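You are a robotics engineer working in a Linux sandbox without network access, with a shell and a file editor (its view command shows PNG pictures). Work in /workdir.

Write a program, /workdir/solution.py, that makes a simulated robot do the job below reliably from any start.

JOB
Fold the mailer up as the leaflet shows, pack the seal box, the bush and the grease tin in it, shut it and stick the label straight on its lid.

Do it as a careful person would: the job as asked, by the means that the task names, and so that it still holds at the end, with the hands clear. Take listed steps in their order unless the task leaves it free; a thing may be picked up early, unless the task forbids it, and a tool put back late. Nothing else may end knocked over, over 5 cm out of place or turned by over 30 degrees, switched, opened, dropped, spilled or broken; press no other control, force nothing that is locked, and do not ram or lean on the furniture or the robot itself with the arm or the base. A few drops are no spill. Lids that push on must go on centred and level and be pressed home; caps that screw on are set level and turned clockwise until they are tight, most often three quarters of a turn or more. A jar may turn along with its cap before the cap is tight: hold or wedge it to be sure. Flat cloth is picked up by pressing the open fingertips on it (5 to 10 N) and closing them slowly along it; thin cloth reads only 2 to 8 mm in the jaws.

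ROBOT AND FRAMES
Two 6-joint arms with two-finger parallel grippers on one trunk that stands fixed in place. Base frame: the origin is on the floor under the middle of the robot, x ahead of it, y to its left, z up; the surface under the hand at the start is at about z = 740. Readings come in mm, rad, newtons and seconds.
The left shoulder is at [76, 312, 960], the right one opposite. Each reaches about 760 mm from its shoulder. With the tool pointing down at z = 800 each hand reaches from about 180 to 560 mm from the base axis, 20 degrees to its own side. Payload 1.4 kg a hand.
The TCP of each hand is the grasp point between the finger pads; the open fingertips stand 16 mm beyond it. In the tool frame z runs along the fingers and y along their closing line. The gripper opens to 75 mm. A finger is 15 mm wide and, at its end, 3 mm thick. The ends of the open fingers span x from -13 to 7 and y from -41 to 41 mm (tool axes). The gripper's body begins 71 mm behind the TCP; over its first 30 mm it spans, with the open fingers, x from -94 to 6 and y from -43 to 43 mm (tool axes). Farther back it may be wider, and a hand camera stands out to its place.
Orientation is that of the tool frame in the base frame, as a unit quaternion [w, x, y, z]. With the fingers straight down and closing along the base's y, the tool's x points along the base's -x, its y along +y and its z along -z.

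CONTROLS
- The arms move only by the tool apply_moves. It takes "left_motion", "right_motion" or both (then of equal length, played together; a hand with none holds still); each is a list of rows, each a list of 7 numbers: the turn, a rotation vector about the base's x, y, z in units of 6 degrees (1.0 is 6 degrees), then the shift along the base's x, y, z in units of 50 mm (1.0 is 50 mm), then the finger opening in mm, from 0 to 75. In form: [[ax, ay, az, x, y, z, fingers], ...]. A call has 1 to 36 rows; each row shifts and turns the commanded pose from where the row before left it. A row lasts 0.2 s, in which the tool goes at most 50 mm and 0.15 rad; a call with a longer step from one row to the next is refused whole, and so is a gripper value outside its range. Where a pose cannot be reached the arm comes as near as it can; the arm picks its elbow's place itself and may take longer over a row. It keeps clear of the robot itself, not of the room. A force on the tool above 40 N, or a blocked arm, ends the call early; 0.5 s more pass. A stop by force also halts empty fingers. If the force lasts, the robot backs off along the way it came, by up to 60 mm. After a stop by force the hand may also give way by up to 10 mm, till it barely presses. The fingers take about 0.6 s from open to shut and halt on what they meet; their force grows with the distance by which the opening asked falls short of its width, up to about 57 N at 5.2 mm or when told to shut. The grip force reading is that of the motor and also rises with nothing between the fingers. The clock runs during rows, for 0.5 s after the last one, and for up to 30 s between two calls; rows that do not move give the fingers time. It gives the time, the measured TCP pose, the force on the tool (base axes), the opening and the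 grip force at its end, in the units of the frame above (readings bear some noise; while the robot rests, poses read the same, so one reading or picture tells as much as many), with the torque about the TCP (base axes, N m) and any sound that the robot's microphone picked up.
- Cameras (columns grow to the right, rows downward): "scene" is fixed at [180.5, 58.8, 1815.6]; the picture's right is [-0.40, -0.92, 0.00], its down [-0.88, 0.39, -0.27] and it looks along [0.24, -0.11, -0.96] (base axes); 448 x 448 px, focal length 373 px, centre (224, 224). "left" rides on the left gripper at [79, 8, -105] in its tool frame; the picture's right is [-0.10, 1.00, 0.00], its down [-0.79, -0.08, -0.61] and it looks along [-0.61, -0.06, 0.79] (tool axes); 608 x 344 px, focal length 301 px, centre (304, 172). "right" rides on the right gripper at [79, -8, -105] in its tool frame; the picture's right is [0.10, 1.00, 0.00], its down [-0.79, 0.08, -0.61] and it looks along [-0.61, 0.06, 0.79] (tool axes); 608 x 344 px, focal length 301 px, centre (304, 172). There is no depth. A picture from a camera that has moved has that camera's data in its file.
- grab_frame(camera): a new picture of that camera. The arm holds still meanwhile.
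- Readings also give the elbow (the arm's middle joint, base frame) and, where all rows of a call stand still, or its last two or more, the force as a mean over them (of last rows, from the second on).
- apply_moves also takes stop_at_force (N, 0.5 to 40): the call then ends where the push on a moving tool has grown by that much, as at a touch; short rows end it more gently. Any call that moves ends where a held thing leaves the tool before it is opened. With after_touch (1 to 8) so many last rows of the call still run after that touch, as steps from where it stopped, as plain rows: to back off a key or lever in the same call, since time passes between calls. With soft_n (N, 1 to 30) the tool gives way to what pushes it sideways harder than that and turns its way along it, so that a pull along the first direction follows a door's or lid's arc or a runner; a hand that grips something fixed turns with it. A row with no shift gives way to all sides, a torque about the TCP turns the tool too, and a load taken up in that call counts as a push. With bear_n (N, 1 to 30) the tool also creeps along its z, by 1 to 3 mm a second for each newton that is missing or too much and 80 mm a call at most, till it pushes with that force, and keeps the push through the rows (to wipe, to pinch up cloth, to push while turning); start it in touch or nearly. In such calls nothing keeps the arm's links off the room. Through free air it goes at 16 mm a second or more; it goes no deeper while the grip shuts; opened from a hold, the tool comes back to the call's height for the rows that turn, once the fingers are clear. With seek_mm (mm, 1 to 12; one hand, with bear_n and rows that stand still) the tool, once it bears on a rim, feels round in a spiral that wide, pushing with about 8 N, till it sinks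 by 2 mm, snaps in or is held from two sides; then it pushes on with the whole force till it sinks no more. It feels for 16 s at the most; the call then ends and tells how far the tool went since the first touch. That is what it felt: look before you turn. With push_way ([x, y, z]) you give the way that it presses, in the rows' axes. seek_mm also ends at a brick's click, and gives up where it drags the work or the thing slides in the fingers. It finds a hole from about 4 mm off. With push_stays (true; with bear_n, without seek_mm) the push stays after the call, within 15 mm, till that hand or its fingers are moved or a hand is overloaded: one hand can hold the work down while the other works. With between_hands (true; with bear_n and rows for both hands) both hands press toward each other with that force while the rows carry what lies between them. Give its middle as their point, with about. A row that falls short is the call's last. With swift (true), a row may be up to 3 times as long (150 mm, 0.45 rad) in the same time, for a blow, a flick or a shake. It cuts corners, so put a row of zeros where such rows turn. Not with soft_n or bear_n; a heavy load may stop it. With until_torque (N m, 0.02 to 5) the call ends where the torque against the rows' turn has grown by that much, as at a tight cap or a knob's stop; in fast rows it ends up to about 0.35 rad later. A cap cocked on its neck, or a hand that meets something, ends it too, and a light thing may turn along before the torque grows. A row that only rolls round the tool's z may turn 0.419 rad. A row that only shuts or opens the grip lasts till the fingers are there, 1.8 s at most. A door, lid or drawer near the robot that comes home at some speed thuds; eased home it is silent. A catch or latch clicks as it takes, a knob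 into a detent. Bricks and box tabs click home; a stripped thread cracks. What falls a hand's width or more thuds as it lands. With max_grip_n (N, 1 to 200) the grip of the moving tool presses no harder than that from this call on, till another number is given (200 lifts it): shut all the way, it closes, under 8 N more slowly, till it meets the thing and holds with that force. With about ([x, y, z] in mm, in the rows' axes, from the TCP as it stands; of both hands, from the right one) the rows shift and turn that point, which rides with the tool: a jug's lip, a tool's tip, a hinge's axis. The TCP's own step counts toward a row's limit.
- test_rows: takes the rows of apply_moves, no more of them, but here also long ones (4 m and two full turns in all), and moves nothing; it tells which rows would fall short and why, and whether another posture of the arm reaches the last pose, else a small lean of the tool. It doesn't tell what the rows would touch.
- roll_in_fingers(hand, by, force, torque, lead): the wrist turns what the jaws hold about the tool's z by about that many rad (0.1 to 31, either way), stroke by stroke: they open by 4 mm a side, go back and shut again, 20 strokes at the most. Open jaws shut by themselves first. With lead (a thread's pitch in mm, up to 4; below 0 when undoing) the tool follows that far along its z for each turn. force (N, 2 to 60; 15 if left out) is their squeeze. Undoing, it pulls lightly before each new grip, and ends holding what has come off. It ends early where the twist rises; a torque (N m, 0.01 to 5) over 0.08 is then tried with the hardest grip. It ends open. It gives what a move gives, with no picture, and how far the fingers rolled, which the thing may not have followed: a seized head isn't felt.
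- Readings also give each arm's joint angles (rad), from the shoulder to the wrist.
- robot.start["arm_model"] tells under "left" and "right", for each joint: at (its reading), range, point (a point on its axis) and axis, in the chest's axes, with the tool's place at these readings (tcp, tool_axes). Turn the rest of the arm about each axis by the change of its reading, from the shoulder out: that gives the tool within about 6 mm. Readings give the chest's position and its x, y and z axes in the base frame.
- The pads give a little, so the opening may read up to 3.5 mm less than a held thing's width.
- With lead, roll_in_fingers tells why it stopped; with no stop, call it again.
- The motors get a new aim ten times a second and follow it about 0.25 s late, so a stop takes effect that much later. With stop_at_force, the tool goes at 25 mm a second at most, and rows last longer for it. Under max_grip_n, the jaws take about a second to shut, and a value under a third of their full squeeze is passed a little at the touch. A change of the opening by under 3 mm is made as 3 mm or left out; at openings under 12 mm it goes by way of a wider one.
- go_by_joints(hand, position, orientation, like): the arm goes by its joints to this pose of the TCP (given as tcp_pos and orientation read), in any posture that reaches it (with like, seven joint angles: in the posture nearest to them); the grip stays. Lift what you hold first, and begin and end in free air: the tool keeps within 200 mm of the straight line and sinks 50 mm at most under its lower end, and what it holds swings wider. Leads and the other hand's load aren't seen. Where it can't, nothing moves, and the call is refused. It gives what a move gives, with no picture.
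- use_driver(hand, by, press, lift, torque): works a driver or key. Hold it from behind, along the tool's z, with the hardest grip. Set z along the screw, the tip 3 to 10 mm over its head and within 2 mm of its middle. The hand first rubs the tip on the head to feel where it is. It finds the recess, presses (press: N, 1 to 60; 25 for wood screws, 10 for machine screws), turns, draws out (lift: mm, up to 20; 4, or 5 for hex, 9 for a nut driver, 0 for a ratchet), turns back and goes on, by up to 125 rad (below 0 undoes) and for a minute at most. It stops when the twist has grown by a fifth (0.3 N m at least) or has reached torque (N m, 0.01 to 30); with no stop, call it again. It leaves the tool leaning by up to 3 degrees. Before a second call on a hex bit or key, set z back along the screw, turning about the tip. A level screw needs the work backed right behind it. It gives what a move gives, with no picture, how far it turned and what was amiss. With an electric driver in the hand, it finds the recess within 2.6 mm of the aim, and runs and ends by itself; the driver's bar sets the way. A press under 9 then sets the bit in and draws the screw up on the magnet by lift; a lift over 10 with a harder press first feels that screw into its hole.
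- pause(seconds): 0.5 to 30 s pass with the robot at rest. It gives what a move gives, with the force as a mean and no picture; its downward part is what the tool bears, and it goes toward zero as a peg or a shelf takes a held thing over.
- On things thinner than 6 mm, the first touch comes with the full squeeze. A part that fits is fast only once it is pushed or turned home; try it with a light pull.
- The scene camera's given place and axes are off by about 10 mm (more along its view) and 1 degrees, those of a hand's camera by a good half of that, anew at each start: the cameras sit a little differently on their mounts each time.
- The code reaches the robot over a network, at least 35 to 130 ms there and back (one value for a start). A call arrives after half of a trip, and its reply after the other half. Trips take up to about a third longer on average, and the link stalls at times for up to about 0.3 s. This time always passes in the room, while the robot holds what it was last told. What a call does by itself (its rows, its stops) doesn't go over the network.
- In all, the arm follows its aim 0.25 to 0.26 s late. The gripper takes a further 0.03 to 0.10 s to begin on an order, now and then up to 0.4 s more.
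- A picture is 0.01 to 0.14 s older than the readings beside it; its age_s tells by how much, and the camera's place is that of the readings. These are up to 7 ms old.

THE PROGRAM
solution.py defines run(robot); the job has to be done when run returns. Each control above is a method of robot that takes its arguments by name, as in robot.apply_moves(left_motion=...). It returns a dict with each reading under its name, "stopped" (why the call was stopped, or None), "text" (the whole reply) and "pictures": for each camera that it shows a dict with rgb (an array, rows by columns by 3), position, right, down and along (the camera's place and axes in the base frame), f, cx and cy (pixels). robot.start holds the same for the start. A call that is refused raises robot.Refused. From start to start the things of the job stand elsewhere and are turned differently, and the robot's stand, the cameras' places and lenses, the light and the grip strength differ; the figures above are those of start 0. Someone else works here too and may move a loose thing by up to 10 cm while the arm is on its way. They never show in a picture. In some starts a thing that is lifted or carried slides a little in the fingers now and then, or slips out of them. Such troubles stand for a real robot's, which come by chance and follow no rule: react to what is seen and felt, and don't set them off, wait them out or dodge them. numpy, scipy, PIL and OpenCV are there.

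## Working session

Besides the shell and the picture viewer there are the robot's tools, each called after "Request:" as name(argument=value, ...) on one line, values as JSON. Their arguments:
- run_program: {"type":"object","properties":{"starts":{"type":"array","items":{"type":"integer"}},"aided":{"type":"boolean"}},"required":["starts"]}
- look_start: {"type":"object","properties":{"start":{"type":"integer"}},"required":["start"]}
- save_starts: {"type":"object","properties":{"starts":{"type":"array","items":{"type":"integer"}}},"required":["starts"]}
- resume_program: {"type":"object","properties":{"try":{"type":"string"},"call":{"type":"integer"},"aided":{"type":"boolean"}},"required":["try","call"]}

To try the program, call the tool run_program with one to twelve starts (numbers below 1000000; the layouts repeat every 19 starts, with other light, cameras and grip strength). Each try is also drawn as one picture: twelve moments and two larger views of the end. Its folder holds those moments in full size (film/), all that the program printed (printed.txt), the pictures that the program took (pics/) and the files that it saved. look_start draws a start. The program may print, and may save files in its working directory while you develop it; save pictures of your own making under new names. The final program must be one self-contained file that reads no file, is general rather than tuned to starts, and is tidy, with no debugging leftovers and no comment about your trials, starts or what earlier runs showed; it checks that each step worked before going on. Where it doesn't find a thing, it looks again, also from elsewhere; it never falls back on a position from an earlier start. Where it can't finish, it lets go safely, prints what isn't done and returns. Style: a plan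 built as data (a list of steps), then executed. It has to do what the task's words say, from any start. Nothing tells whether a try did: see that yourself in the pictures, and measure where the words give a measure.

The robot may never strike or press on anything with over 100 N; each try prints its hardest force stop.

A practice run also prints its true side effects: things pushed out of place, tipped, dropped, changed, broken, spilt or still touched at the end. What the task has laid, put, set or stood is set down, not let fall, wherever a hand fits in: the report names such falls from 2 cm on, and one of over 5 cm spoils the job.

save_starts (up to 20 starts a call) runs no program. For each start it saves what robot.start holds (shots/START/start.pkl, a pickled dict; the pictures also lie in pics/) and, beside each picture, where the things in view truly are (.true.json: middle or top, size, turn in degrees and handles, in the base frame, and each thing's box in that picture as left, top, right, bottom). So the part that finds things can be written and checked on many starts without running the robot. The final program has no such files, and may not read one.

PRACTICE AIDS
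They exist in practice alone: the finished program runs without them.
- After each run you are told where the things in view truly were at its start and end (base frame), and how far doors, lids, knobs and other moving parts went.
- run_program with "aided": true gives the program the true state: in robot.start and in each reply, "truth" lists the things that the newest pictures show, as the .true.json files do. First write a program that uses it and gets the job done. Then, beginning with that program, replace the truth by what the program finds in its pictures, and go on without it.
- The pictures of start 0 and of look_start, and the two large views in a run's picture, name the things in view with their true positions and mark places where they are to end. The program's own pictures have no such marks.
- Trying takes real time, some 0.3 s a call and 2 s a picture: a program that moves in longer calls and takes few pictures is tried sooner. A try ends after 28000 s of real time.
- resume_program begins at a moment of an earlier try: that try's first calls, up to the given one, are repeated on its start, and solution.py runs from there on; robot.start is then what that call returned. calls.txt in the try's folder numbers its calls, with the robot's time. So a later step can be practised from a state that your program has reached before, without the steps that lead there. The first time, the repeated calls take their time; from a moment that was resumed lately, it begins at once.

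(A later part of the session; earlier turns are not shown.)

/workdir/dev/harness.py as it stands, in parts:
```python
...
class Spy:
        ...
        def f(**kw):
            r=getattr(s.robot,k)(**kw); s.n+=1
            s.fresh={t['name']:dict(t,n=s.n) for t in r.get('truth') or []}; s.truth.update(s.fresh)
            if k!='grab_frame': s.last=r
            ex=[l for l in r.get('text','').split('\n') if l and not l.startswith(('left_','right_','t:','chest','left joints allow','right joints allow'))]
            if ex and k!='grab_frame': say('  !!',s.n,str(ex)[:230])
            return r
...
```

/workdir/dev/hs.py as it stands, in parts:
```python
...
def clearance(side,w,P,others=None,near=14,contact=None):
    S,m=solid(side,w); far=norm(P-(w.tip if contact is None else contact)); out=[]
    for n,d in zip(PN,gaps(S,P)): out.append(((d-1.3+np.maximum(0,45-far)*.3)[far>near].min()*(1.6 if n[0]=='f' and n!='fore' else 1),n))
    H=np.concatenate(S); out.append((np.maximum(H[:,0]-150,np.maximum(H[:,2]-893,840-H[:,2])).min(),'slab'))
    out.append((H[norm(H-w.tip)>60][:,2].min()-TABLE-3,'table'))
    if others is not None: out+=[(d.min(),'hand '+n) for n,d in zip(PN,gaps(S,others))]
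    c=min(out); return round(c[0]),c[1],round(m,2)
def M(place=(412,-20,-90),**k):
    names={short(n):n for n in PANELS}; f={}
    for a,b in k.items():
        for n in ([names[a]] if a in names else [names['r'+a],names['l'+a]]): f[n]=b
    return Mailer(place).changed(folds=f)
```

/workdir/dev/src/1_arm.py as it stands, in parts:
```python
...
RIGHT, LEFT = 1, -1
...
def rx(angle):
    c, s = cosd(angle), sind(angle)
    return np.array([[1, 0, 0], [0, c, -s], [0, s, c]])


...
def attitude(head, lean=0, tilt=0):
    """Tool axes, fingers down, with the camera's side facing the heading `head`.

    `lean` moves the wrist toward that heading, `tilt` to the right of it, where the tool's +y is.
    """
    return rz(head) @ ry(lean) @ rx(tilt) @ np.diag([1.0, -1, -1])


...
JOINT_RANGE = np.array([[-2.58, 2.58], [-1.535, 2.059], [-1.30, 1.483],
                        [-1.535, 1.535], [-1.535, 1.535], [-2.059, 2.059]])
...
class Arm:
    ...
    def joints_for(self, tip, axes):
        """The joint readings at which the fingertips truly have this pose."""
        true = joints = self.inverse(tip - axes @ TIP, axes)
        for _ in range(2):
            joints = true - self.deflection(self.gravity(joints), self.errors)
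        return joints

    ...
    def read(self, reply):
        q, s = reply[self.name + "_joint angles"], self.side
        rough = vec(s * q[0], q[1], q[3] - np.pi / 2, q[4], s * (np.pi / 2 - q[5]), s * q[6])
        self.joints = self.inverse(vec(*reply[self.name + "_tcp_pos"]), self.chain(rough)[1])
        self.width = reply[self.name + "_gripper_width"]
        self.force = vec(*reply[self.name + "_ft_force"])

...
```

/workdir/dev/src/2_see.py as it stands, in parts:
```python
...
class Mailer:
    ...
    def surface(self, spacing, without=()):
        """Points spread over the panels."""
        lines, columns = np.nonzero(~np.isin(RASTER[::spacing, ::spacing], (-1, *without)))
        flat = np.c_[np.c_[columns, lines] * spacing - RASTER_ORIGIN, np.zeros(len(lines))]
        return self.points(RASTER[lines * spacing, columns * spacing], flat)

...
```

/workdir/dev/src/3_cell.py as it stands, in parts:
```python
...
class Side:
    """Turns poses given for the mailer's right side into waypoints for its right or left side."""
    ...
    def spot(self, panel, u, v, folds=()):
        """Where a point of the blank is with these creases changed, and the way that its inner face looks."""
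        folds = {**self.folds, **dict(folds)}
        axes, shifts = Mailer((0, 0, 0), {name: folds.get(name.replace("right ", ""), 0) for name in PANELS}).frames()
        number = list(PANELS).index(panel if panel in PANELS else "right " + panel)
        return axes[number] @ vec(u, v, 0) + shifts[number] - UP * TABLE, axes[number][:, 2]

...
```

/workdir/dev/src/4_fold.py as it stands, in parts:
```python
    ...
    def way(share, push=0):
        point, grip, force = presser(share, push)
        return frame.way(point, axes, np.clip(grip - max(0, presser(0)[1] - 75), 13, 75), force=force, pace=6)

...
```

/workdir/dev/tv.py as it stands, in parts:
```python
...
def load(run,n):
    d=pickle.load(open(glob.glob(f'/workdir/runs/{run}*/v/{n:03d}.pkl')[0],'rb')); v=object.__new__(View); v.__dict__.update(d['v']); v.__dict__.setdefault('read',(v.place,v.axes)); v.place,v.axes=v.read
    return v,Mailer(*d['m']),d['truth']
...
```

```bash
cd /workdir; cat dev/fake.py dev/rc.py dev/dp.py dev/tv.py dev/sheet.py; ls runs | tail -20; ls runs/055_start5 runs/055_start5/v runs/055_start5/film; cat shots/5/pics/000_scene.true.json 2>/dev/null | head -c 3000; ls shots/5 shots/5/pics
```

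```text
"""dry run of solution.py against an ideal robot: reach, row limits, clearances"""
import sys,json
exec(compile(open('/workdir/solution.py').read(),'solution.py','exec'))
from scipy.spatial.transform import Rotation as Rot
class Refused(Exception): pass
class Fake:
    Refused=Refused
    def __init__(s,i):
        s.start=pickle.load(open(f'/workdir/shots/{i}/start.pkl','rb')); s.tr={}
        for c in('left','right','scene'):
            for t in json.load(open(f'/workdir/shots/{i}/pics/000_{c}.true.json'))['things']: s.tr[t['name']]=t
        s.k={g:Arm(g,s.start) for g in NAME}; s.p={g:a.sent for g,a in s.k.items()}; s.w={g:75 for g in NAME}; s.t=0
    def adopt(s,c): s.p={g:a.sent for g,a in c.arms.items()}
    def rep(s):
        r=dict(s.start); r['text']=''; r['truth']=[]; r['stopped']=None; r['t']=s.t
        for g,(p,R) in s.p.items():
            a=s.k[g].inverse(p,R); h=NAME[g]; r[h+'_tcp_pos']=p; r[h+'_joint angles']=[g*a[0],a[1],0,a[2]+np.pi/2,a[3],np.pi/2-g*a[4],g*a[5]]; r[h+'_gripper_width']=s.w[g]
        return r
    mg=200
    def apply_moves(s,**k):
        s.mg=k.get('max_grip_n',s.mg)
        for g,h in NAME.items():
            for r in k.get(h+'_motion',[]):
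                r=np.array(r); assert norm(r[3:6])<=1 and norm(r[:3])*6<=8.59 and 0<=r[6]<=75,r
                s.p[g]=(s.p[g][0]+r[3:6]*50,rotation(r[:3]*6)@s.p[g][1]); s.w[g]=max(r[6],70 if s.mg==10 else 0)
        s.t+=.5+.2*max(len(v) for n,v in k.items() if 'motion' in n); return s.rep()
    def pause(s,**k): return s.rep()
    def grab_frame(s,camera): return dict(pictures=s.start['pictures'],truth=[])
os.makedirs('/tmp/fake',exist_ok=True); os.chdir('/tmp/fake')
if os.path.exists('/workdir/dev/dry.py'): exec(open('/workdir/dev/dry.py').read())
for i in (eval(sys.argv[1]) if not sys.argv[1].isdigit() else [int(sys.argv[1])]):
    FAKE=Fake(i); print('--',i); run(FAKE)
print('dry ok')
exec(open('/workdir/dev/L.py').read())
S0=start(5); ARM={s:Arm(s,S0) for s in NAME}
def marg(point,axes,X=380,Y=0,side=RIGHT,grip=0,finger=0):
    w=Side(Mailer((X,Y,-90)),side).way(point,axes,grip,finger); q=ARM[side].joints_for(w.tip,w.axes); m=np.minimum(q-JOINT_RANGE[:,0],JOINT_RANGE[:,1]-q); P=hand_points(w)
    return f'{m.min():.2f}/{m.argmin()}'+('S' if np.maximum(P[:,0]-150,np.maximum(P[:,2]-893,840-P[:,2])).min()<15 else '')
from scipy.spatial import ConvexHull
def short(n): return ''.join(w[0] for w in n.split())
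PN=['f+t','f+r','f-t','f-r','body','wrist','cam']
def clear(point,axes,grip=0,finger=0,folds={},lim=8,side=RIGHT):
    m=Mailer((380,0,-90)).changed(folds=folds); w=Side(m,side).way(point,axes,grip,finger); P=m.surface(3); lab=RASTER[::3,::3][RASTER[::3,::3]>=0]; out=[]
    for n,part in zip(PN,hand_parts(grip)):
        part=part@w.axes.T+w.tip; E=ConvexHull(part).equations; d=(P@E[:,:3].T+E[:,3]).max(1)-1.3
        for k in set(lab[d<lim]): out.append(f'{n}:{short(list(PANELS)[k])} {d[lab==k].min():.0f}')
        if part[:,2].min()-TABLE<lim: out.append(f'{n}:T {part[:,2].min()-TABLE:.0f}')
    return ', '.join(out)
_EQ={}
def eqs(g):
    if g not in _EQ: _EQ[g]=[np.unique(ConvexHull(p).equations.round(4),axis=0) for p in hand_parts(g)]
    return _EQ[g]
def seg(P,a,b):
    t=np.clip((P-a)@(b-a)/((b-a)@(b-a)),0,1); return norm(P-a-t[:,None]*(b-a))
PL=((400,30),(380,-30),(380,60))
def score(point,A,grip,finger,P,near=14,places=PL):
    """clearance (mm, by part) of everything but the finger's end, least joint margin, low extent in u"""
    tip=vec(*point)-A[:,1]*finger*grip/2; L=(P-tip)@A; far=norm(P-point); d=[]
    for n,E in zip(PN,eqs(grip)):
        x=(L@E[:,:3].T+E[:,3]).max(1)-1.3
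        d.append(((x+np.maximum(0,(45-far)*.25))[far>near].min()*(2 if n[0]=='f' else 1),n))
    H=np.concatenate(hand_parts(grip))@A.T+tip; d.append((H[np.r_[norm(H-tip)>60]][:,2].min()-3,'T')); mm=9
    for X,Y in places:
        m=Mailer((X,Y,-90)); w=Side(m,RIGHT).way(tip,A,grip); q=ARM[1].joints_for(w.tip,w.axes); mm=min(mm,joint_margin(q)); W=hand_points(w); d.append((np.maximum(W[:,0]-150,np.maximum(W[:,2]-893,840-W[:,2])).min(),'slab'))
    _,_,J,D=ARM[1].chain(q); J=(J-m.origin)@m.axes; o=D[4]@m.axes
    d.append((min((seg(P,J[4],J[4]+50*o)-35).min(),(seg(P,J[3],J[4])-36).min(),(seg(P,J[2],J[3])-36).min()),'link'))
    return min(d),mm,H[H[:,2]<85][:,0].max(initial=0)
def cloud(folds):
    m=Mailer((0,0,0)).changed(folds=folds); return m.surface(4)-UP*TABLE
def best(point,grip,finger,folds,heads=range(-150,61,15),leans=range(-20,46,10),tilts=range(-50,51,10),n=6,cap=16,ok=None):
    P=cloud(folds); R=[]
    for h,l,t in product(heads,leans,tilts):
        A=attitude(h,l,t)
        if A[2,2]>-.5 or (ok and not ok(A)): continue
        (c,w),m,u=score(point,A,grip,finger,P)
        if m>.12: R.append((min(c,cap)+10*min(m,.5)+10*-A[2,2],(h,l,t),round(c),w,round(m,2),round(u)))
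    return [r[1:] for r in sorted(R,reverse=True)[:n]]
def at(folds,panel,u,v,h=0):
    m=Mailer((0,0,0)).changed(folds=folds); return m.points([list(PANELS).index(panel)],vec(u,v,h)[None])[0]-UP*TABLE
"""path search over attitudes: stations = [(label, point_fn(A) or point, folds)]"""
exec(open('/workdir/dev/rc.py').read())
from multiprocessing import Pool
def score2(point,A,grip,finger,P,places,near=12,extra=()):
    tip=vec(*point)-A[:,1]*finger*grip/2; L=(P-tip)@A; far=norm(P-point); d=[]
    for n,E in zip(PN,eqs(grip)):
        x=(L@E[:,:3].T+E[:,3]).max(1)-1.3; x=np.where((x<0)&(far>near+4),x-30,x)
        d.append(((x+np.maximum(0,(50-far)*.35))[far>near].min()*(1.5 if n[2:]=='t' else 1),n))
    H=np.concatenate(hand_parts(grip))@A.T+tip; d.append((H[norm(H-tip)>60][:,2].min()-3,'T')); mm=9
    for X,Y in places:
        m=Mailer((X,Y,-90)); w=Side(m,RIGHT).way(tip,A,grip); q=ARM[1].joints_for(w.tip,w.axes); mm=min(mm,joint_margin(q)); W=hand_points(w); d.append((np.maximum(W[:,0]-150,np.maximum(W[:,2]-893,840-W[:,2])).min(),'slab'))
    _,_,J,D=ARM[1].chain(q); J=(J-m.origin)@m.axes; o=D[4]@m.axes
    d.append((min((seg(P,J[4],J[4]+58*o)-33).min(),(seg(P,J[3],J[4])-36).min(),(seg(P,J[2],J[3])-36).min()),'link'))
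    return min(d),mm
def _job(k):
    lab,pt,folds=ST[k]; P=np.concatenate([cloud(f) for f in (folds if isinstance(folds,list) else [folds])]+EXTRA); out=[]
    for g in GRID:
        A=attitude(*g)
        if A[2,2]>-.45 or (OK and not OK(lab,A)): out.append((-99,'x',0)); continue
        (c,w),m=score2(pt(A) if callable(pt) else pt,A,GRIP,FING,P,PLC); out.append((c if m>.1 else -99,w,m))
    return out
def plan(st,grip=0,finger=0,heads=range(-135,46,15),leans=range(-10,51,10),tilts=range(-50,51,10),cap=20,w=.0025,places=((410,20),(390,-30)),ok=None):
    global ST,GRID,GRIP,FING,PLC,OK; ST,GRIP,FING,PLC,OK=st,grip,finger,places,ok; GRID=list(product(heads,leans,tilts))
    with Pool(4) as p: S=p.map(_job,range(len(st)))
    Q=Rotation.from_matrix([attitude(*g) for g in GRID]).as_quat(); D=(2*np.degrees(np.arccos(np.clip(abs(Q@Q.T),0,1))))**2*w
    cost=[np.array([max(0,cap-c)**2/20+8*max(0,.35-m) for c,_,m in s]) for s in S]; acc=cost[0]; back=[]
    for c in cost[1:]: T=acc[:,None]+D; back.append(T.argmin(0)); acc=T.min(0)+c
    k=acc.argmin(); path=[k]
    for b in back[::-1]: k=b[k]; path.append(k)
    for (lab,*_),s,k in zip(st,S,path[::-1]): print(lab,GRID[k],round(s[k][0]),s[k][1],round(s[k][2],2),end=' | ')
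    print()
def spot(folds,panel,u,v): return Side(Mailer((0,0,0)).changed(folds=folds),RIGHT).spot(panel,u,v)

EXTRA=[]
def holder(u,v,head,lean,grip,z=None,tilt=0,grow=6):
    w=Side(Mailer((0,0,0)),LEFT).way((u,v,z or 7),attitude(head,lean,tilt),grip); out=[]
    for p in hand_parts(grip):
        p=p+unit(p-p.mean(0))*grow; out+=[(p[:,None]+(p-p[:,None])*k).reshape(-1,3) for k in np.linspace(0,.5,5)]
    return np.unique((np.concatenate(out)@w.axes.T+w.tip-UP*TABLE).round(),axis=0)
"""tv.py run n1,n2 [ranges] : offline tracker test on recorded views; draws model edges"""
exec(open('/workdir/dev/L.py').read())
def load(run,n):
    d=pickle.load(open(glob.glob(f'/workdir/runs/{run}*/v/{n:03d}.pkl')[0],'rb')); v=object.__new__(View); v.__dict__.update(d['v']); v.__dict__.setdefault('read',(v.place,v.axes)); v.place,v.axes=v.read
    return v,Mailer(*d['m']),d['truth']
def draw(m,v,k=2):
    im=cv2.resize(v.rgb,None,fx=k,fy=k,interpolation=cv2.INTER_CUBIC); n,f,p,a=m.edges(v); found,drop=find_edges(*v.blueness(),p,a,2)
    for q,d in zip(p,drop):
        if np.isfinite(d): cv2.circle(im,tuple(int(x) for x in (q+.5)*k),1,(0,255,0) if d>.55 else (255,0,0),-1)
    return im[::-1,::-1].copy()
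def short(n): return ''.join(w[0] for w in n.split())
def report(m,T):
    t=T.get('mailer'); return (m.place-(*t['centre'][:2],t['yaw']) if t else m.place),{short(k):(round(a),round(T.get('mailer '+k,{}).get('now',-99))) for k,a in m.folds.items() if abs(a)>3 or abs(T.get('mailer '+k,{}).get('now',0))>3}
if __name__=='__main__' and len(sys.argv)>2:
    L=[load(sys.argv[1],int(n)) for n in sys.argv[2].split(',')]; V=[l[0] for l in L]; T={}
    for l in L: T.update(l[2])
    t=time.time(); m,sh=track(L[0][1],V,eval(sys.argv[3]) if len(sys.argv)>3 else {},(30,30,10)); print(*report(m,T),round(sh,2),round(time.time()-t,1),[(v.place-v.read[0],turn_of(v.axes@v.read[1].T)) for v in V]); sheet([draw(m,v) for v in V],1)
import sys,glob,os
from PIL import Image,ImageDraw
def sheet(files,out,cols=3,scale=1.0,rot=False,crop=None):
    ims=[]
    for f in files:
        im=Image.open(f).convert('RGB')
        if rot and 'scene' not in f: im=im.rotate(180)
        if crop: im=im.crop(crop)
        if scale!=1: im=im.resize((int(im.width*scale),int(im.height*scale)),Image.LANCZOS)
        ImageDraw.Draw(im).text((3,3),os.path.basename(f),fill=(255,255,0)); ims.append(im)
    w=max(i.width for i in ims);h=max(i.height for i in ims)
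    W=Image.new('RGB',(w*min(cols,len(ims)),h*((len(ims)+cols-1)//cols)))
    for k,i in enumerate(ims): W.paste(i,(w*(k%cols),h*(k//cols)))
    W.save(out)
if __name__=='__main__':
    import argparse
    a=argparse.ArgumentParser();a.add_argument('f',nargs='+');a.add_argument('-c',type=int,default=3);a.add_argument('-s',type=float,default=1);a.add_argument('-r',action='store_true');a.add_argument('-o',default='tmp/a.png');a.add_argument('--crop',type=int,nargs=4)
    a=a.parse_args(); sheet(a.f,a.o,a.c,a.s,a.r,a.crop)
036_start5
037_start5
038_start5
039_start5
040_start5
041_start5
042_start5
043_start5
044_start5
045_start5
046_start5
047_start5
048_start5
049_start5
050_start5
051_start5
052_start5
053_start5
054_start5
055_start5
runs/055_start5:
calls.txt
film
film.png
log.txt
pics
printed.txt
solution.py
st
v

runs/055_start5/film:
00_573s.png
01_573s.png
02_573s.png
03_607s.png
04_607s.png
05_616s.png
06_616s.png
07_650s.png
08_650s.png
09_661s.png
10_661s.png
11_661s.png

runs/055_start5/v:
339.pkl
339_right.png
340.pkl
340_left.png
341.pkl
341_scene.png
367.pkl
367_right.png
368.pkl
368_left.png
369.pkl
369_scene.png
{"time_s": 0.0, "things": [{"name": "mailer", "centre": [440.0, -51.0, 741.0], "size": [181.0, 108.0, 3.0], "yaw": -91.0, "tilt": 0, "foot_top_z": [740.0, 743.0], "box": [145, 246, 223, 318]}, {"name": "seal box", "centre": [476.0, 268.0, 748.0], "size": [70.0, 46.0, 17.0], "yaw": -32.0, "tilt": 0, "foot_top_z": [740.0, 757.0], "box": [139, 189, 151, 204]}, {"name": "mailer inside", "top": [444.0, -51.0, 743.0], "size": [137.0, 81.0], "yaw": -91.0}, {"name": "bush", "centre": [608.0, 206.0, 749.0], "size": [34.0, 34.0, 18.0], "yaw": 171.0, "tilt": 0, "foot_top_z": [740.0, 758.0], "box": [184, 187, 196, 198]}, {"name": "grease tin", "centre": [608.0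, 294.0, 749.0], "size": [47.0, 47.0, 18.0], "yaw": -75.0, "tilt": 0, "foot_top_z": [740.0, 758.0], "box": [167, 168, 183, 183]}, {"name": "label", "centre": [626.0, -426.0, 815.0], "size": [70.0, 90.0, 0.0], "yaw": -94.0, "tilt": 0, "foot_top_z": [814.0, 816.0], "box": [334, 321, 396, 371]}, {"name": "mailer front wall", "centre": [357.0, -50.0, 741.0], "moves": "turns", "axis": [0.01, 1.0, 0.0], "pivot": [386.0, -50.0, 741.0], "now": 0.0, "shut_open": [90.0, 0.0], "box": [122, 264, 180, 329]}, {"name": "mailer right front ear", "centre": [357.0, -161.0, 741.0], "handles": [[360.0, -179.0, 741.0]], "moves": "turns", "axis": [-1.0, 0.01, 0.0], "pivot": [355.0, -137.0, 741.0], "now": -0.0, "shut_open": [90.0, 0.0], "box": [157, 317, 189, 343]}, {"name": "mailer left front ear", "centre": [359.0, 61.0, 741.0], "handles": [[363.0, 80.0, 741.0]], "moves": "turns", "axis": [1.0, -0.01, 0.0], "pivot": [357.0, 38.0, 741.0], "now": -0.0, "shut_open": [90.0, 0.0], "box": [120, 252, 144, 274]}, {"name": "mailer right outer wall", "centre": [439.0, -171.0, 741.0], "moves": "turns", "axis": [-1.0, 0.01, 0.0], "pivot": [439.0, -141.0, 741.0], "now": -0.0, "shut_open": [90.0, 0.0], "box": [181, 296, 238, 339]}, {"name": "mailer right wall top", "centre": [438.0, -204.0, 741.0], "moves": "turns", "axis": [-1.0, 0.01, 0.0], "pivot": [438.0, -200.0, 741.0], "now": 0.0, "shut_open": [90.0, 0.0], "box": [196, 315, 238, 340]}, {"name": "mailer left outer wall", "centre": [441.0, 70.0, 741.0], "moves": "turns", "axis": [1.0, -0.01, 0.0], "pivot": [441.0, 40.0, 741.0], "now": -0.0, "shut_open": [90.0, 0.0], "box": [134, 231, 184, 264]}, {"name": "mailer right inner wall", "centre": [438.0, -236.0, 741.0], "handles": [[438.0, -257.0, 741.0]], "moves": "turns", "axis": [-1.0, 0.01, 0.0], "pivot":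 [438.0, -207.0, 741.0], "now": 0.0, "shut_open": [90.0, 0.0], "box": [197, 318, 252, 361]}, {"name": "mailer left wall top", "centre": [442.0, 103.0, 741.0], "moves": "turns", "axis": [1.0, -0.01, 0.0], "pivot": [442.0, 99.0, 741.0], "now": 0.0, "shut_open": [90.0, 0.0], "box": [134, 231, 172, 247]}, {"name": "mailer back wall", "centre": [524.0, -51.0, 741.0], "moves": "turns", "axis": [-0.01, -1.0, 0.0], "pivot": [494.0, -51.0, 741.0], "now": -0.0, "shut_open": [90.0, 0.0], "box": [185, 238, 244, 295]}, {"name": "mailer right back eshots/5:
pics
start.pkl

shots/5/pics:
000_left.json
000_left.png
000_left.true.json
000_right.json
000_right.png
000_right.true.json
000_scene.json
000_scene.png
000_scene.true.json
```

View /workdir/start0/pics/000_scene.png

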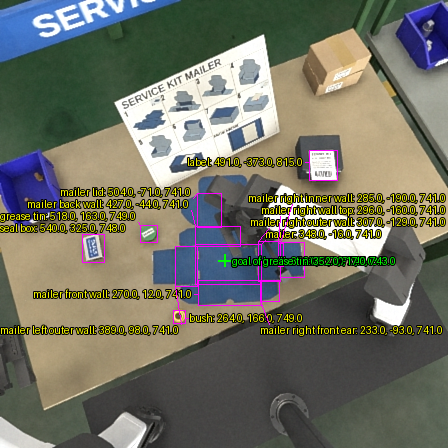

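```bash
cd /workdir; python3 dev/sheet.py -c 2 -s 1.3 -r runs/055_start5/v/367_right.png runs/055_start5/v/368_left.png runs/055_start5/v/369_scene.png runs/055_start5/film/11_661s.png; cat dev/L.py dev/dry.py; python3 - <<'E'
import pickle
d=pickle.load(open('/workdir/runs/055_start5/v/369.pkl','rb'))
for k,t in d['truth'].items(): print(k,{a:b for a,b in t.items() if a not in('name','box','n')})
E
```

```text
import glob,pickle,json,time,sys
for f in sorted(glob.glob('/workdir/dev/src/*.py')): exec(compile(open(f).read(),f,'exec'))
np.set_printoptions(precision=1,suppress=True,linewidth=200)
def start(i): return pickle.load(open(f'/workdir/shots/{i}/start.pkl','rb'))
def truth(i):
    tr={}
    for c in('left','right','scene'):
        for t in json.load(open(f'/workdir/shots/{i}/pics/000_{c}.true.json'))['things']: tr[t['name']]=t
    return tr
def sheet(T,cols,out='/workdir/tmp/a.png',scale=1):
    T=[cv2.resize(t,None,fx=scale,fy=scale,interpolation=cv2.INTER_AREA if scale<1 else cv2.INTER_CUBIC) for t in T]
    h=max(t.shape[0] for t in T); w=max(t.shape[1] for t in T); S=np.zeros((h*-(-len(T)//cols),w*min(cols,len(T)),3),'u1')
    for k,t in enumerate(T): S[h*(k//cols):,w*(k%cols):][:t.shape[0],:t.shape[1]]=t
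    cv2.imwrite(out,S[...,::-1])
def search_place(m,*a):
    t=FAKE.tr['mailer']; return Mailer((*t['centre'][:2],t['yaw']))
def locate_camera(m,v): return np.eye(6)
def locate_fingers(a,v): return np.zeros((0,3)),np.zeros((0,2)),np.zeros((0,2))
from scipy.spatial import ConvexHull
def _inside(parts,P,m=0):
    d=np.full(len(P),1e9)
    for part in parts:
        E=ConvexHull(part).equations; d=np.minimum(d,(P@E[:,:3].T+E[:,3]).max(1))
    return d
def _dense(parts): return np.concatenate([(p[:,None]+(p-p[:,None])*k).reshape(-1,3) for p in parts for k in(0,.25,.5)])
def tube(a,b,r):
    d=unit(b-a); x=unit(np.cross(d,(.3,.5,.8))); y=np.cross(d,x); return np.array([e+r*(x*cosd(k)+y*sind(k)) for e in(a,b) for k in range(0,360,60)])
def links(arm,q):
    _,R,P,D=arm.chain(q); o=D[4]*np.sign(D[4]@(P[4]-P[2])+1e-9) if 0 else D[4]
    return [tube(P[4]-30*o,P[4]+88*o,32),tube(P[3],P[4],36),tube(P[2]+(P[3]-P[2])*.2,P[3],36)]
_mv=_move
def _move(cell,paths,by_joints=False,*a,**k):
    import inspect
    who=[f for f in inspect.stack() if f.function not in('_move','traced','<module>')][:2]; who='/'.join(f'{f.function}:{f.lineno}' for f in who)
    S={s:cell.arms[s].sample(w,by_joints) for s,w in paths.items()}; n=max(map(len,S.values())); surf=cell.mailer.surface(6); lab=RASTER[::6,::6][RASTER[::6,::6]>=0]; names=list(PANELS); out={}
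    def note(k,v,lim,i):
        if v<lim and v<out.get(k,(1e9,))[0]: out[k]=(round(float(v),2 if 'joint' in k else None),f'{i+1}/{n}')
    for i in range(n):
        H={}
        for s,a_ in cell.arms.items():
            q,g,_=S[s][min(i,len(S[s])-1)] if s in S else (a_.aim,a_.goal.grip,0); t,R=a_.pose(q); H[s]=[p@R.T+t for p in hand_parts(g)]+links(a_,q)
            if s not in S: continue
            h=NAME[s][0]; m=np.minimum(q-JOINT_RANGE[:,0],JOINT_RANGE[:,1]-q); note(f'{h} joint{m.argmin()}',m.min(),.06,i); P=_dense(H[s])
            note(h+' table',P[:,2].min()-TABLE,-1.5,i); note(h+' slab',np.maximum(P[:,0]-150,np.maximum(P[:,2]-893,840-P[:,2])).min(),12,i)
            for tag,parts,lim in(('finger',H[s][:4],-1),('body',H[s][4:],6)):
                d=_inside(parts,surf); note(f'{h} {tag} {short(names[lab[d.argmin()]])}',d.min(),lim,i)
        PN=['f+t','f+r','f-t','f-r','body','wrist','cam','motor','link','fore']
        d=[(_inside([p],_dense(H[-g])).min(),NAME[g][0]+PN[k]) for g in NAME for k,p in enumerate(H[g])]; note('hands '+min(d)[1],min(d)[0],15,i)
    if out: print('  ',who,out)
    _mv(cell,paths,by_joints,*a,**k)
mailer {'centre': [438.0, -5.0, 741.0], 'size': [181.0, 108.0, 3.0], 'yaw': -95.0, 'tilt': 0, 'foot_top_z': [740.0, 743.0]}
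seal box {'centre': [476.0, 268.0, 748.0], 'size': [70.0, 46.0, 17.0], 'yaw': -32.0, 'tilt': 0, 'foot_top_z': [740.0, 757.0]}
mailer inside {'top': [442.0, -6.0, 743.0], 'size': [137.0, 81.0], 'yaw': -95.0}
bush {'centre': [608.0, 206.0, 749.0], 'size': [34.0, 34.0, 18.0], 'yaw': 171.0, 'tilt': 0, 'foot_top_z': [740.0, 758.0]}
grease tin {'centre': [608.0, 294.0, 749.0], 'size': [47.0, 47.0, 18.0], 'yaw': -75.0, 'tilt': 0, 'foot_top_z': [740.0, 758.0]}
label {'centre': [626.0, -426.0, 815.0], 'size': [70.0, 90.0, 0.0], 'yaw': -94.0, 'tilt': 0, 'foot_top_z': [814.0, 816.0]}
mailer tuck flap {'centre': [494.0, -10.0, 931.0], 'handles': [[494.0, -10.0, 949.0]], 'moves': 'turns', 'axis': [-0.09, -1.0, 0.0], 'pivot': [494.0, -10.0, 905.0], 'now': -0.2, 'shut_open': [90.0, 0.0]}
mailer right lid wing {'centre': [484.0, -111.0, 853.0], 'handles': [[483.0, -131.0, 864.0]], 'moves': 'turns', 'axis': [-0.01, 0.0, -1.0], 'pivot': [486.0, -89.0, 851.0], 'now': 0.0, 'shut_open': [90.0, 0.0]}
mailer left wall top {'centre': [446.0, 82.0, 801.0], 'moves': 'turns', 'axis': [1.0, -0.09, 0.0], 'pivot': [446.0, 86.0, 801.0], 'now': 83.1, 'shut_open': [90.0, 0.0]}
mailer left lid wing {'centre': [503.0, 90.0, 853.0], 'handles': [[505.0, 111.0, 864.0]], 'moves': 'turns', 'axis': [0.01, 0.0, 1.0], 'pivot': [500.0, 69.0, 851.0], 'now': -1.6, 'shut_open': [90.0, 0.0]}
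mailer right wall top {'centre': [431.0, -93.0, 801.0], 'moves': 'turns', 'axis': [-1.0, 0.09, 0.0], 'pivot': [430.0, -96.0, 801.0], 'now': 80.3, 'shut_open': [90.0, 0.0]}
mailer lid {'centre': [493.0, -10.0, 853.0], 'moves': 'turns', 'axis': [-0.09, -1.0, 0.0], 'pivot': [493.0, -10.0, 800.0], 'now': 0.0, 'shut_open': [90.0, 0.0]}
mailer left outer wall {'centre': [446.0, 85.0, 771.0], 'moves': 'turns', 'axis': [1.0, -0.09, 0.0], 'pivot': [446.0, 85.0, 741.0], 'now': 89.6, 'shut_open': [90.0, 0.0]}
mailer left inner wall {'centre': [446.0, 78.0, 772.0], 'handles': [[446.0, 78.0, 751.0]], 'moves': 'turns', 'axis': [1.0, -0.09, 0.0], 'pivot': [446.0, 79.0, 801.0], 'now': 96.1, 'shut_open': [90.0, 0.0]}
mailer front wall {'centre': [384.0, -1.0, 771.0], 'moves': 'turns', 'axis': [0.09, 1.0, 0.0], 'pivot': [385.0, -1.0, 741.0], 'now': 89.4, 'shut_open': [90.0, 0.0]}
mailer right inner wall {'centre': [431.0, -89.0, 773.0], 'handles': [[431.0, -88.0, 751.0]], 'moves': 'turns', 'axis': [-1.0, 0.09, 0.0], 'pivot': [431.0, -90.0, 802.0], 'now': 98.9, 'shut_open': [90.0, 0.0]}
```

View /workdir/tmp/a.png

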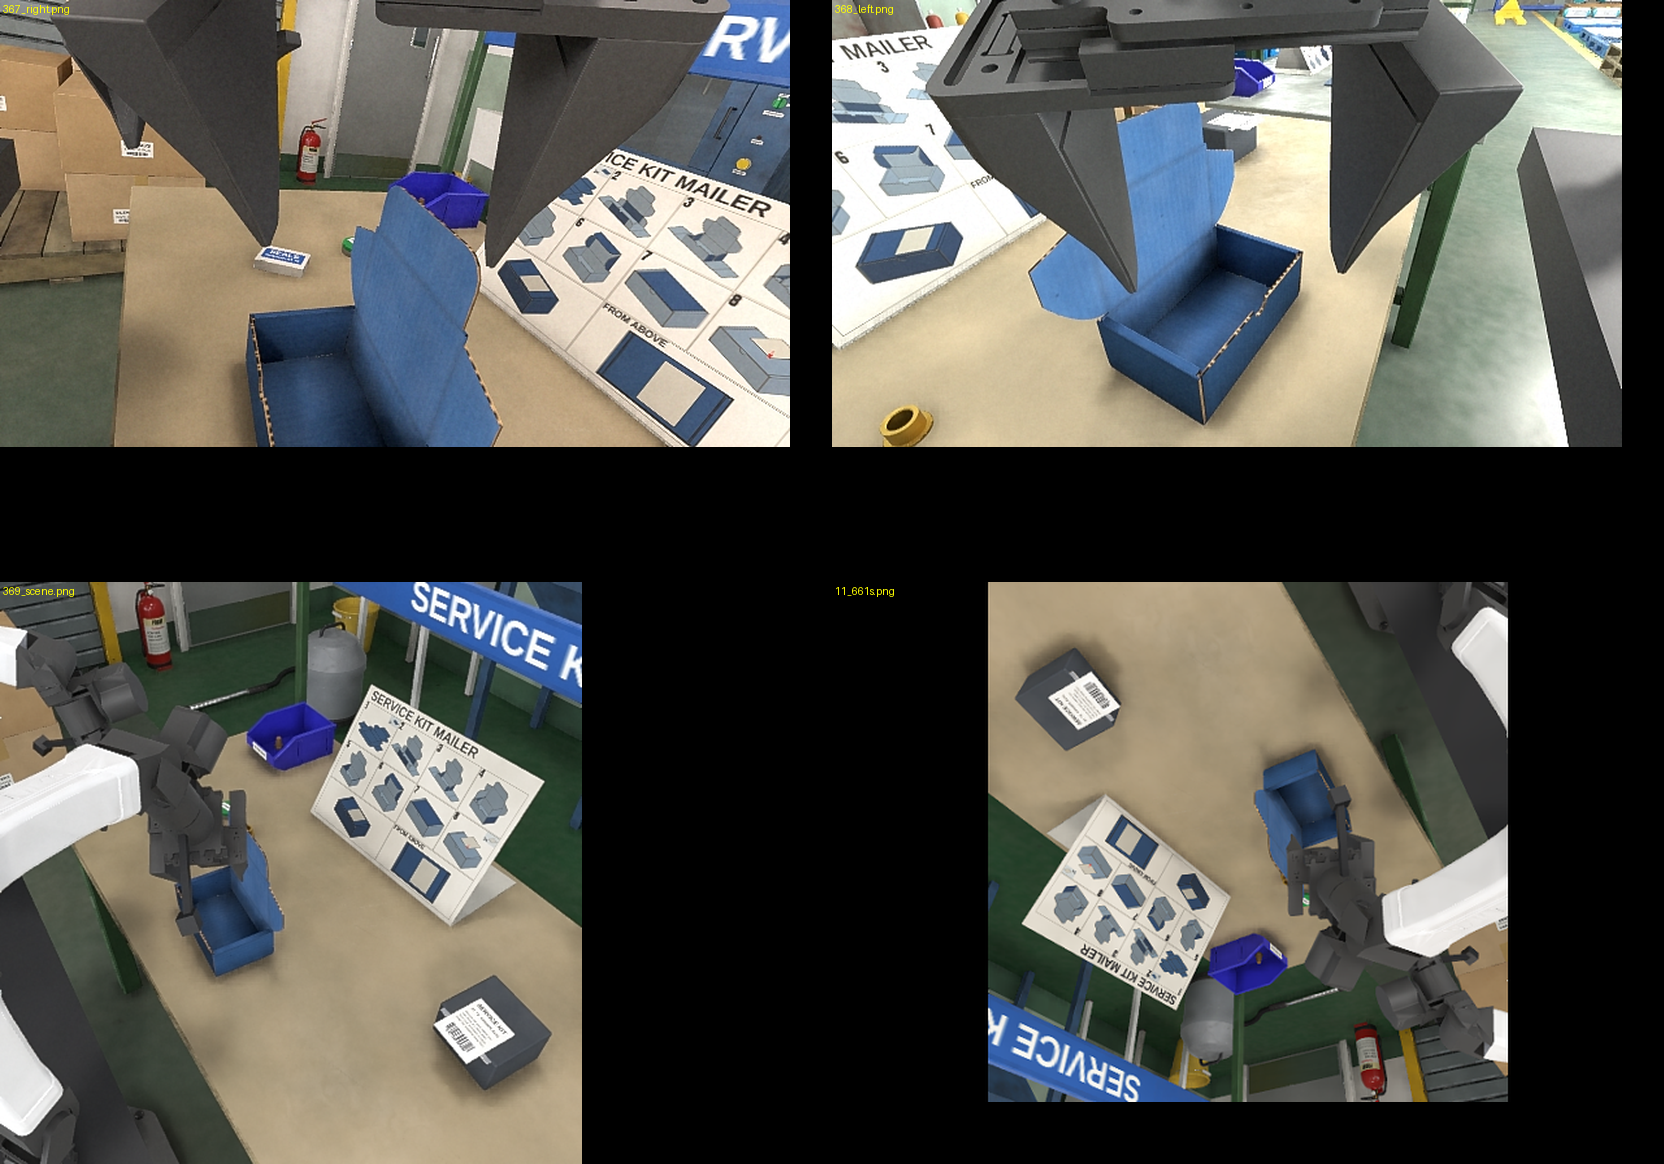

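```bash
cd /workdir; cat > tmp/p1.py <<'E'
exec(open('/workdir/dev/hs.py').read())
BOX=dict(fw=89,bw=88,fe=90,be=90,ow=90,wt=81,iw=99)
for place in((420,-10,-90),(400,40,-90)):
  m=M(place,**BOX); P=m.surface(3,[0]); f=Side(m,LEFT)
  print(place)
  for name,grip,pts in(('seal',54,[(-36,4),(-40,0),(36,2)]),('tin',55,[(36,18),(36,10),(36,0),(36,-8),(0,4)]),('bush',36,[(20,-18),(10,-18),(45,-18),(48,20),(10,22),(-48,4),(48,4)])):
    for p in pts:
        R=[]
        for h in ((-90,) if name=='seal' else range(-150,31,15)):
            for l in range(5,50,5):
                w=f.way((*p,8),attitude(h,l),grip); c=clearance(LEFT,w,P,near=0); R.append((c[0],h,l,c[1],c[2]))
        R=[r for r in R if r[4]>.1]
        print(name,p,sorted(R,reverse=True)[:4])
E
python3 tmp/p1.py
```

```text
(420, -10, -90)
seal (-36, 4) [(2, -90, 30, 'f-r', np.float64(1.13)), (0, -90, 35, 'f-r', np.float64(1.08)), (-1, -90, 25, 'body', np.float64(1.01)), (-2, -90, 45, 'body', np.float64(0.94))]
seal (-40, 0) [(-2, -90, 25, 'f-r', np.float64(1.0)), (-4, -90, 30, 'f-r', np.float64(1.12)), (-5, -90, 35, 'f-r', np.float64(1.08)), (-5, -90, 20, 'body', np.float64(0.88))]
seal (36, 2) [(1, -90, 30, 'f+r', np.float64(1.2)), (0, -90, 35, 'f+r', np.float64(1.13)), (0, -90, 25, 'f+r', np.float64(1.2)), (-2, -90, 40, 'body', np.float64(1.07))]
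tin (36, 18) [(1, -105, 40, 'body', np.float64(0.94)), (0, -105, 45, 'body', np.float64(0.86)), (-1, -90, 35, 'f+r', np.float64(1.14)), (-2, -90, 40, 'f+r', np.float64(1.08))]
tin (36, 10) [(1, -105, 40, 'body', np.float64(0.94)), (0, -90, 30, 'f+r', np.float64(1.2)), (0, -105, 35, 'body', np.float64(1.02)), (-1, -90, 35, 'f+r', np.float64(1.14))]
tin (36, 0) [(2, -90, 25, 'f+r', np.float64(1.21)), (1, -90, 30, 'f+r', np.float64(1.19)), (0, -105, 30, 'f-r', np.float64(1.1)), (-1, -90, 35, 'f+r', np.float64(1.13))]
tin (36, -8) [(2, -90, 25, 'f+r', np.float64(1.22)), (1, -90, 20, 'motor', np.float64(1.09)), (0, -90, 35, 'f+r', np.float64(1.12)), (0, -90, 30, 'f+r', np.float64(1.19))]
tin (0, 4) [(11, -90, 35, 'body', np.float64(1.1)), (6, -90, 30, 'body', np.float64(1.17)), (5, -90, 40, 'body', np.float64(1.04)), (3, -75, 35, 'body', np.float64(1.23))]
bush (20, -18) [(7, -90, 20, 'f+r', np.float64(1.07)), (6, -90, 25, 'f+r', np.float64(1.19)), (2, -75, 20, 'f+r', np.float64(1.15)), (1, -75, 25, 'f-r', np.float64(1.28))]
bush (10, -18) [(7, -90, 20, 'f+r', np.float64(1.05)), (6, -90, 25, 'f+r', np.float64(1.17)), (2, -75, 20, 'body', np.float64(1.13)), (2, -105, 20, 'body', np.float64(0.94))]
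bush (45, -18) [(4, -90, 20, 'f+r', np.float64(1.13)), (3, -90, 25, 'f+r', np.float64(1.24)), (2, -105, 20, 'f-r', np.float64(1.03)), (-2, -90, 30, 'f+r', np.float64(1.15))]
bush (48, 20) [(2, -105, 45, 'body', np.float64(0.87)), (1, -105, 40, 'body', np.float64(0.95)), (0, -120, 45, 'body', np.float64(0.77)), (-2, -135, 45, 'body', np.float64(0.44))]
bush (10, 22) [(11, -90, 45, 'body', np.float64(0.99)), (7, -90, 40, 'body', np.float64(1.06)), (4, -75, 45, 'body', np.float64(1.07)), (4, -105, 45, 'body', np.float64(0.85))]
bush (-48, 4) [(3, -75, 35, 'body', np.float64(1.21)), (0, -60, 35, 'f-r', np.float64(1.27)), (-1, -45, 35, 'body', np.float64(1.28)), (-1, -75, 30, 'body', np.float64(1.2))]
bush (48, 4) [(3, -105, 35, 'body', np.float64(1.02)), (0, -120, 35, 'body', np.float64(0.82)), (-1, -90, 25, 'f+r', np.float64(1.23)), (-1, -105, 30, 'body', np.float64(1.1))]
(400, 40, -90)
seal (-36, 4) [(2, -90, 30, 'f-r', np.float64(1.17)), (0, -90, 35, 'f-r', np.float64(1.1)), (-1, -90, 25, 'body', np.float64(1.18)), (-2, -90, 45, 'body', np.float64(0.96))]
seal (-40, 0) [(-2, -90, 25, 'f-r', np.float64(1.17)), (-4, -90, 30, 'f-r', np.float64(1.16)), (-5, -90, 35, 'f-r', np.float64(1.09)), (-5, -90, 20, 'body', np.float64(1.05))]
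seal (36, 2) [(1, -90, 30, 'f+r', np.float64(1.01)), (0, -90, 35, 'f+r', np.float64(0.92)), (0, -90, 25, 'f+r', np.float64(1.1)), (-2, -90, 40, 'body', np.float64(0.84))]
tin (36, 18) [(1, -105, 40, 'body', np.float64(0.97)), (0, -105, 45, 'body', np.float64(0.89)), (-1, -90, 35, 'f+r', np.float64(0.98)), (-2, -90, 40, 'f+r', np.float64(0.9))]
tin (36, 10) [(1, -105, 40, 'body', np.float64(0.96)), (0, -90, 30, 'f+r', np.float64(1.04)), (0, -105, 35, 'body', np.float64(1.04)), (-1, -90, 35, 'f+r', np.float64(0.95))]
tin (36, 0) [(2, -90, 25, 'f+r', np.float64(1.09)), (1, -90, 30, 'f+r', np.float64(1.0)), (0, -105, 30, 'f-r', np.float64(1.08)), (-1, -90, 35, 'f+r', np.float64(0.91))]
tin (36, -8) [(2, -90, 25, 'f+r', np.float64(1.06)), (0, -90, 35, 'f+r', np.float64(0.89)), (0, -90, 30, 'f+r', np.float64(0.97)), (-1, -90, 20, 'motor', np.float64(1.15))]
tin (0, 4) [(11, -90, 35, 'body', np.float64(1.05)), (6, -90, 30, 'body', np.float64(1.14)), (5, -90, 40, 'body', np.float64(0.98)), (3, -75, 35, 'body', np.float64(0.97))]
bush (20, -18) [(7, -90, 20, 'motor', np.float64(1.16)), (6, -90, 25, 'f+r', np.float64(1.07)), (2, -75, 20, 'f+r', np.float64(1.13)), (1, -75, 25, 'f-r', np.float64(1.02))]
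bush (10, -18) [(7, -90, 20, 'f+r', np.float64(1.19)), (6, -90, 25, 'f+r', np.float64(1.11)), (2, -75, 20, 'body', np.float64(1.16)), (2, -105, 20, 'body', np.float64(1.1))]
bush (45, -18) [(4, -90, 20, 'f+r', np.float64(1.08)), (3, -90, 25, 'f+r', np.float64(0.99)), (2, -105, 20, 'f-r', np.float64(1.12)), (-2, -90, 30, 'f+r', np.float64(0.9))]
bush (48, 20) [(2, -105, 45, 'body', np.float64(0.9)), (1, -105, 40, 'body', np.float64(0.98)), (0, -120, 45, 'body', np.float64(0.79)), (-2, -135, 45, 'body', np.float64(0.51))]
bush (10, 22) [(11, -90, 45, 'body', np.float64(0.92)), (7, -90, 40, 'body', np.float64(1.0)), (4, -75, 45, 'body', np.float64(0.83)), (4, -105, 45, 'body', np.float64(0.87))]
bush (-48, 4) [(3, -75, 35, 'body', np.float64(1.15)), (0, -60, 35, 'f-r', np.float64(1.09)), (-1, -45, 35, 'body', np.float64(1.08)), (-1, -75, 30, 'body', np.float64(1.25))]
bush (48, 4) [(3, -105, 35, 'body', np.float64(0.99)), (0, -120, 35, 'body', np.float64(0.89)), (-1, -90, 25, 'f+r', np.float64(1.07)), (-1, -105, 30, 'body', np.float64(1.06))]
```

```bash
cd /workdir; cat > tmp/p1.py <<'E'
exec(open('/workdir/dev/hs.py').read())
BOX=dict(fw=89,bw=88,fe=90,be=90,ow=90,wt=81,iw=99)
for place in((420,-10,-90),(400,40,-90),(400,-50,-90),(400,100,-90),(400,-20,-110)):
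  print(place)
  for lean in(35,55,70,80,88):
    out=[]
    for th in(0,45,90,120,135,150):
        m=M(place,tf=th,**BOX); f=Side(m,RIGHT); p,_=f.spot('tuck flap',46,218.3+20)
        w=f.way(p,rx(th-2)@attitude(0,lean),3); q=ARM[1].joints_for(w.tip,w.axes); mm=np.minimum(q-JOINT_RANGE[:,0],JOINT_RANGE[:,1]-q)
        c=clearance(RIGHT,w,m.surface(3,[4]),near=0); out.append(f'{th}:{mm.min():.2f}/{mm.argmin()} {c[0]}{c[1]}')
    print('  ',lean,' | '.join(out))
E
python3 tmp/p1.py
```

```text
(420, -10, -90)
   35 0:0.39/3 30f+t | 45:0.88/2 30f+t | 90:-0.17/3 27f+t | 120:-0.84/3 -4body | 135:-0.96/3 -39table | 150:-0.99/3 -76table
   55 0:0.61/4 28f+t | 45:0.79/2 28f+t | 90:-0.18/3 26f+t | 120:-0.76/3 -4body | 135:-0.88/3 -22body | 150:-0.94/3 -46table
   70 0:0.36/4 28f+t | 45:0.52/4 28f-t | 90:-0.11/3 26f+t | 120:-0.60/3 1body | 135:-0.73/3 -8body | 150:-0.81/3 -13body
   80 0:0.20/4 30f+t | 45:0.31/4 29f+t | 90:-0.03/3 21body | 120:-0.42/3 -1body | 135:-0.54/3 -9body | 150:-0.62/3 -14body
   88 0:0.11/4 26f+t | 45:0.16/4 24body | 90:0.02/3 14body | 120:-0.15/3 -6body | 135:-0.20/3 -11body | 150:-0.36/5 -13f+r
(400, 40, -90)
   35 0:0.47/3 30f+t | 45:0.93/2 30f+t | 90:-0.10/3 27f+t | 120:-0.77/3 -4body | 135:-0.90/3 -37table | 150:-0.93/3 -76table
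   55 0:0.66/4 28f+t | 45:0.79/2 28f+t | 90:-0.15/3 26f+t | 120:-0.70/3 -4body | 135:-0.82/3 -22body | 150:-0.87/3 -44table
   70 0:0.43/4 28f+t | 45:0.66/4 28f+t | 90:-0.11/3 26f+t | 120:-0.55/3 1body | 135:-0.66/3 -8body | 150:-0.72/3 -13body
   80 0:0.30/4 30f+t | 45:0.45/4 29f-t | 90:-0.05/3 21body | 120:-0.37/3 -1body | 135:-0.46/3 -9body | 150:-0.51/3 -14body
   88 0:0.24/4 26f-t | 45:0.30/4 24body | 90:-0.00/3 14body | 120:-0.14/3 -6body | 135:-0.19/5 -11body | 150:-0.44/5 -13f+r
(400, -50, -90)
   35 0:0.43/3 30f+t | 45:0.74/2 30f+t | 90:-0.32/3 23slab | 120:-1.01/3 -4body | 135:-1.12/3 -40table | 150:-1.15/3 -77table
   55 0:0.59/4 28f+t | 45:0.67/2 28f+t | 90:-0.30/3 26f+t | 120:-0.92/3 -4body | 135:-1.05/3 -22body | 150:-1.11/3 -48table
   70 0:0.32/4 28f+t | 45:0.43/4 28f-t | 90:-0.20/3 26f+t | 120:-0.77/3 1body | 135:-0.92/3 -8body | 150:-1.03/3 -16table
   80 0:0.15/4 30f-t | 45:0.21/4 29f+t | 90:-0.11/3 21body | 120:-0.61/3 -1body | 135:-0.77/3 -9body | 150:-0.89/3 -14body
   88 0:0.03/4 26f+t | 45:0.06/4 24body | 90:-0.05/3 14body | 120:-0.34/3 -6body | 135:-0.43/3 -11body | 150:-0.50/3 -13f+r
(400, 100, -90)
   35 0:0.42/3 30f+t | 45:1.05/5 30f+t | 90:0.05/3 27f+t | 120:-0.60/3 -4body | 135:-0.73/3 -36table | 150:-0.76/3 -75table
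   55 0:0.72/4 28f+t | 45:0.93/2 28f+t | 90:-0.03/3 26f+t | 120:-0.54/3 -4body | 135:-0.65/3 -22body | 150:-0.70/3 -40table
   70 0:0.52/4 28f+t | 45:0.80/4 28f-t | 90:-0.01/3 26f+t | 120:-0.40/3 1body | 135:-0.50/3 -8body | 150:-0.55/3 -13body
   80 0:0.41/4 30f+t | 45:0.59/4 29f-t | 90:0.03/3 21body | 120:-0.24/3 -1body | 135:-0.31/3 -9body | 150:-0.34/3 -14body
   88 0:0.37/4 26f+t | 45:0.35/3 24body | 90:0.07/3 14body | 120:-0.05/3 -6body | 135:-0.22/5 -11body | 150:-0.46/5 -13f+r
(400, -20, -110)
   35 0:0.79/3 30f+t | 45:0.75/2 30f-t | 90:-0.18/3 20slab | 120:-0.95/3 -4body | 135:-1.08/3 -39table | 150:-1.12/3 -77table
   55 0:0.79/4 28f+t | 45:0.52/2 28f-t | 90:-0.35/3 19slab | 120:-0.93/3 -4body | 135:-1.03/3 -22body | 150:-1.07/3 -41table
   70 0:0.59/4 28f+t | 45:0.42/2 28f-t | 90:-0.39/3 22slab | 120:-0.81/3 1body | 135:-0.90/3 -8body | 150:-0.93/3 -13body
   80 0:0.50/4 30f-t | 45:0.35/3 29f-t | 90:-0.35/3 21body | 120:-0.66/3 -1body | 135:-0.72/3 -9body | 150:-0.74/3 -14body
   88 0:0.29/3 26f+r | 45:0.06/3 24body | 90:-0.31/3 14body | 120:-0.46/3 -6body | 135:-0.48/3 -11body | 150:-0.48/3 -13f+r
```

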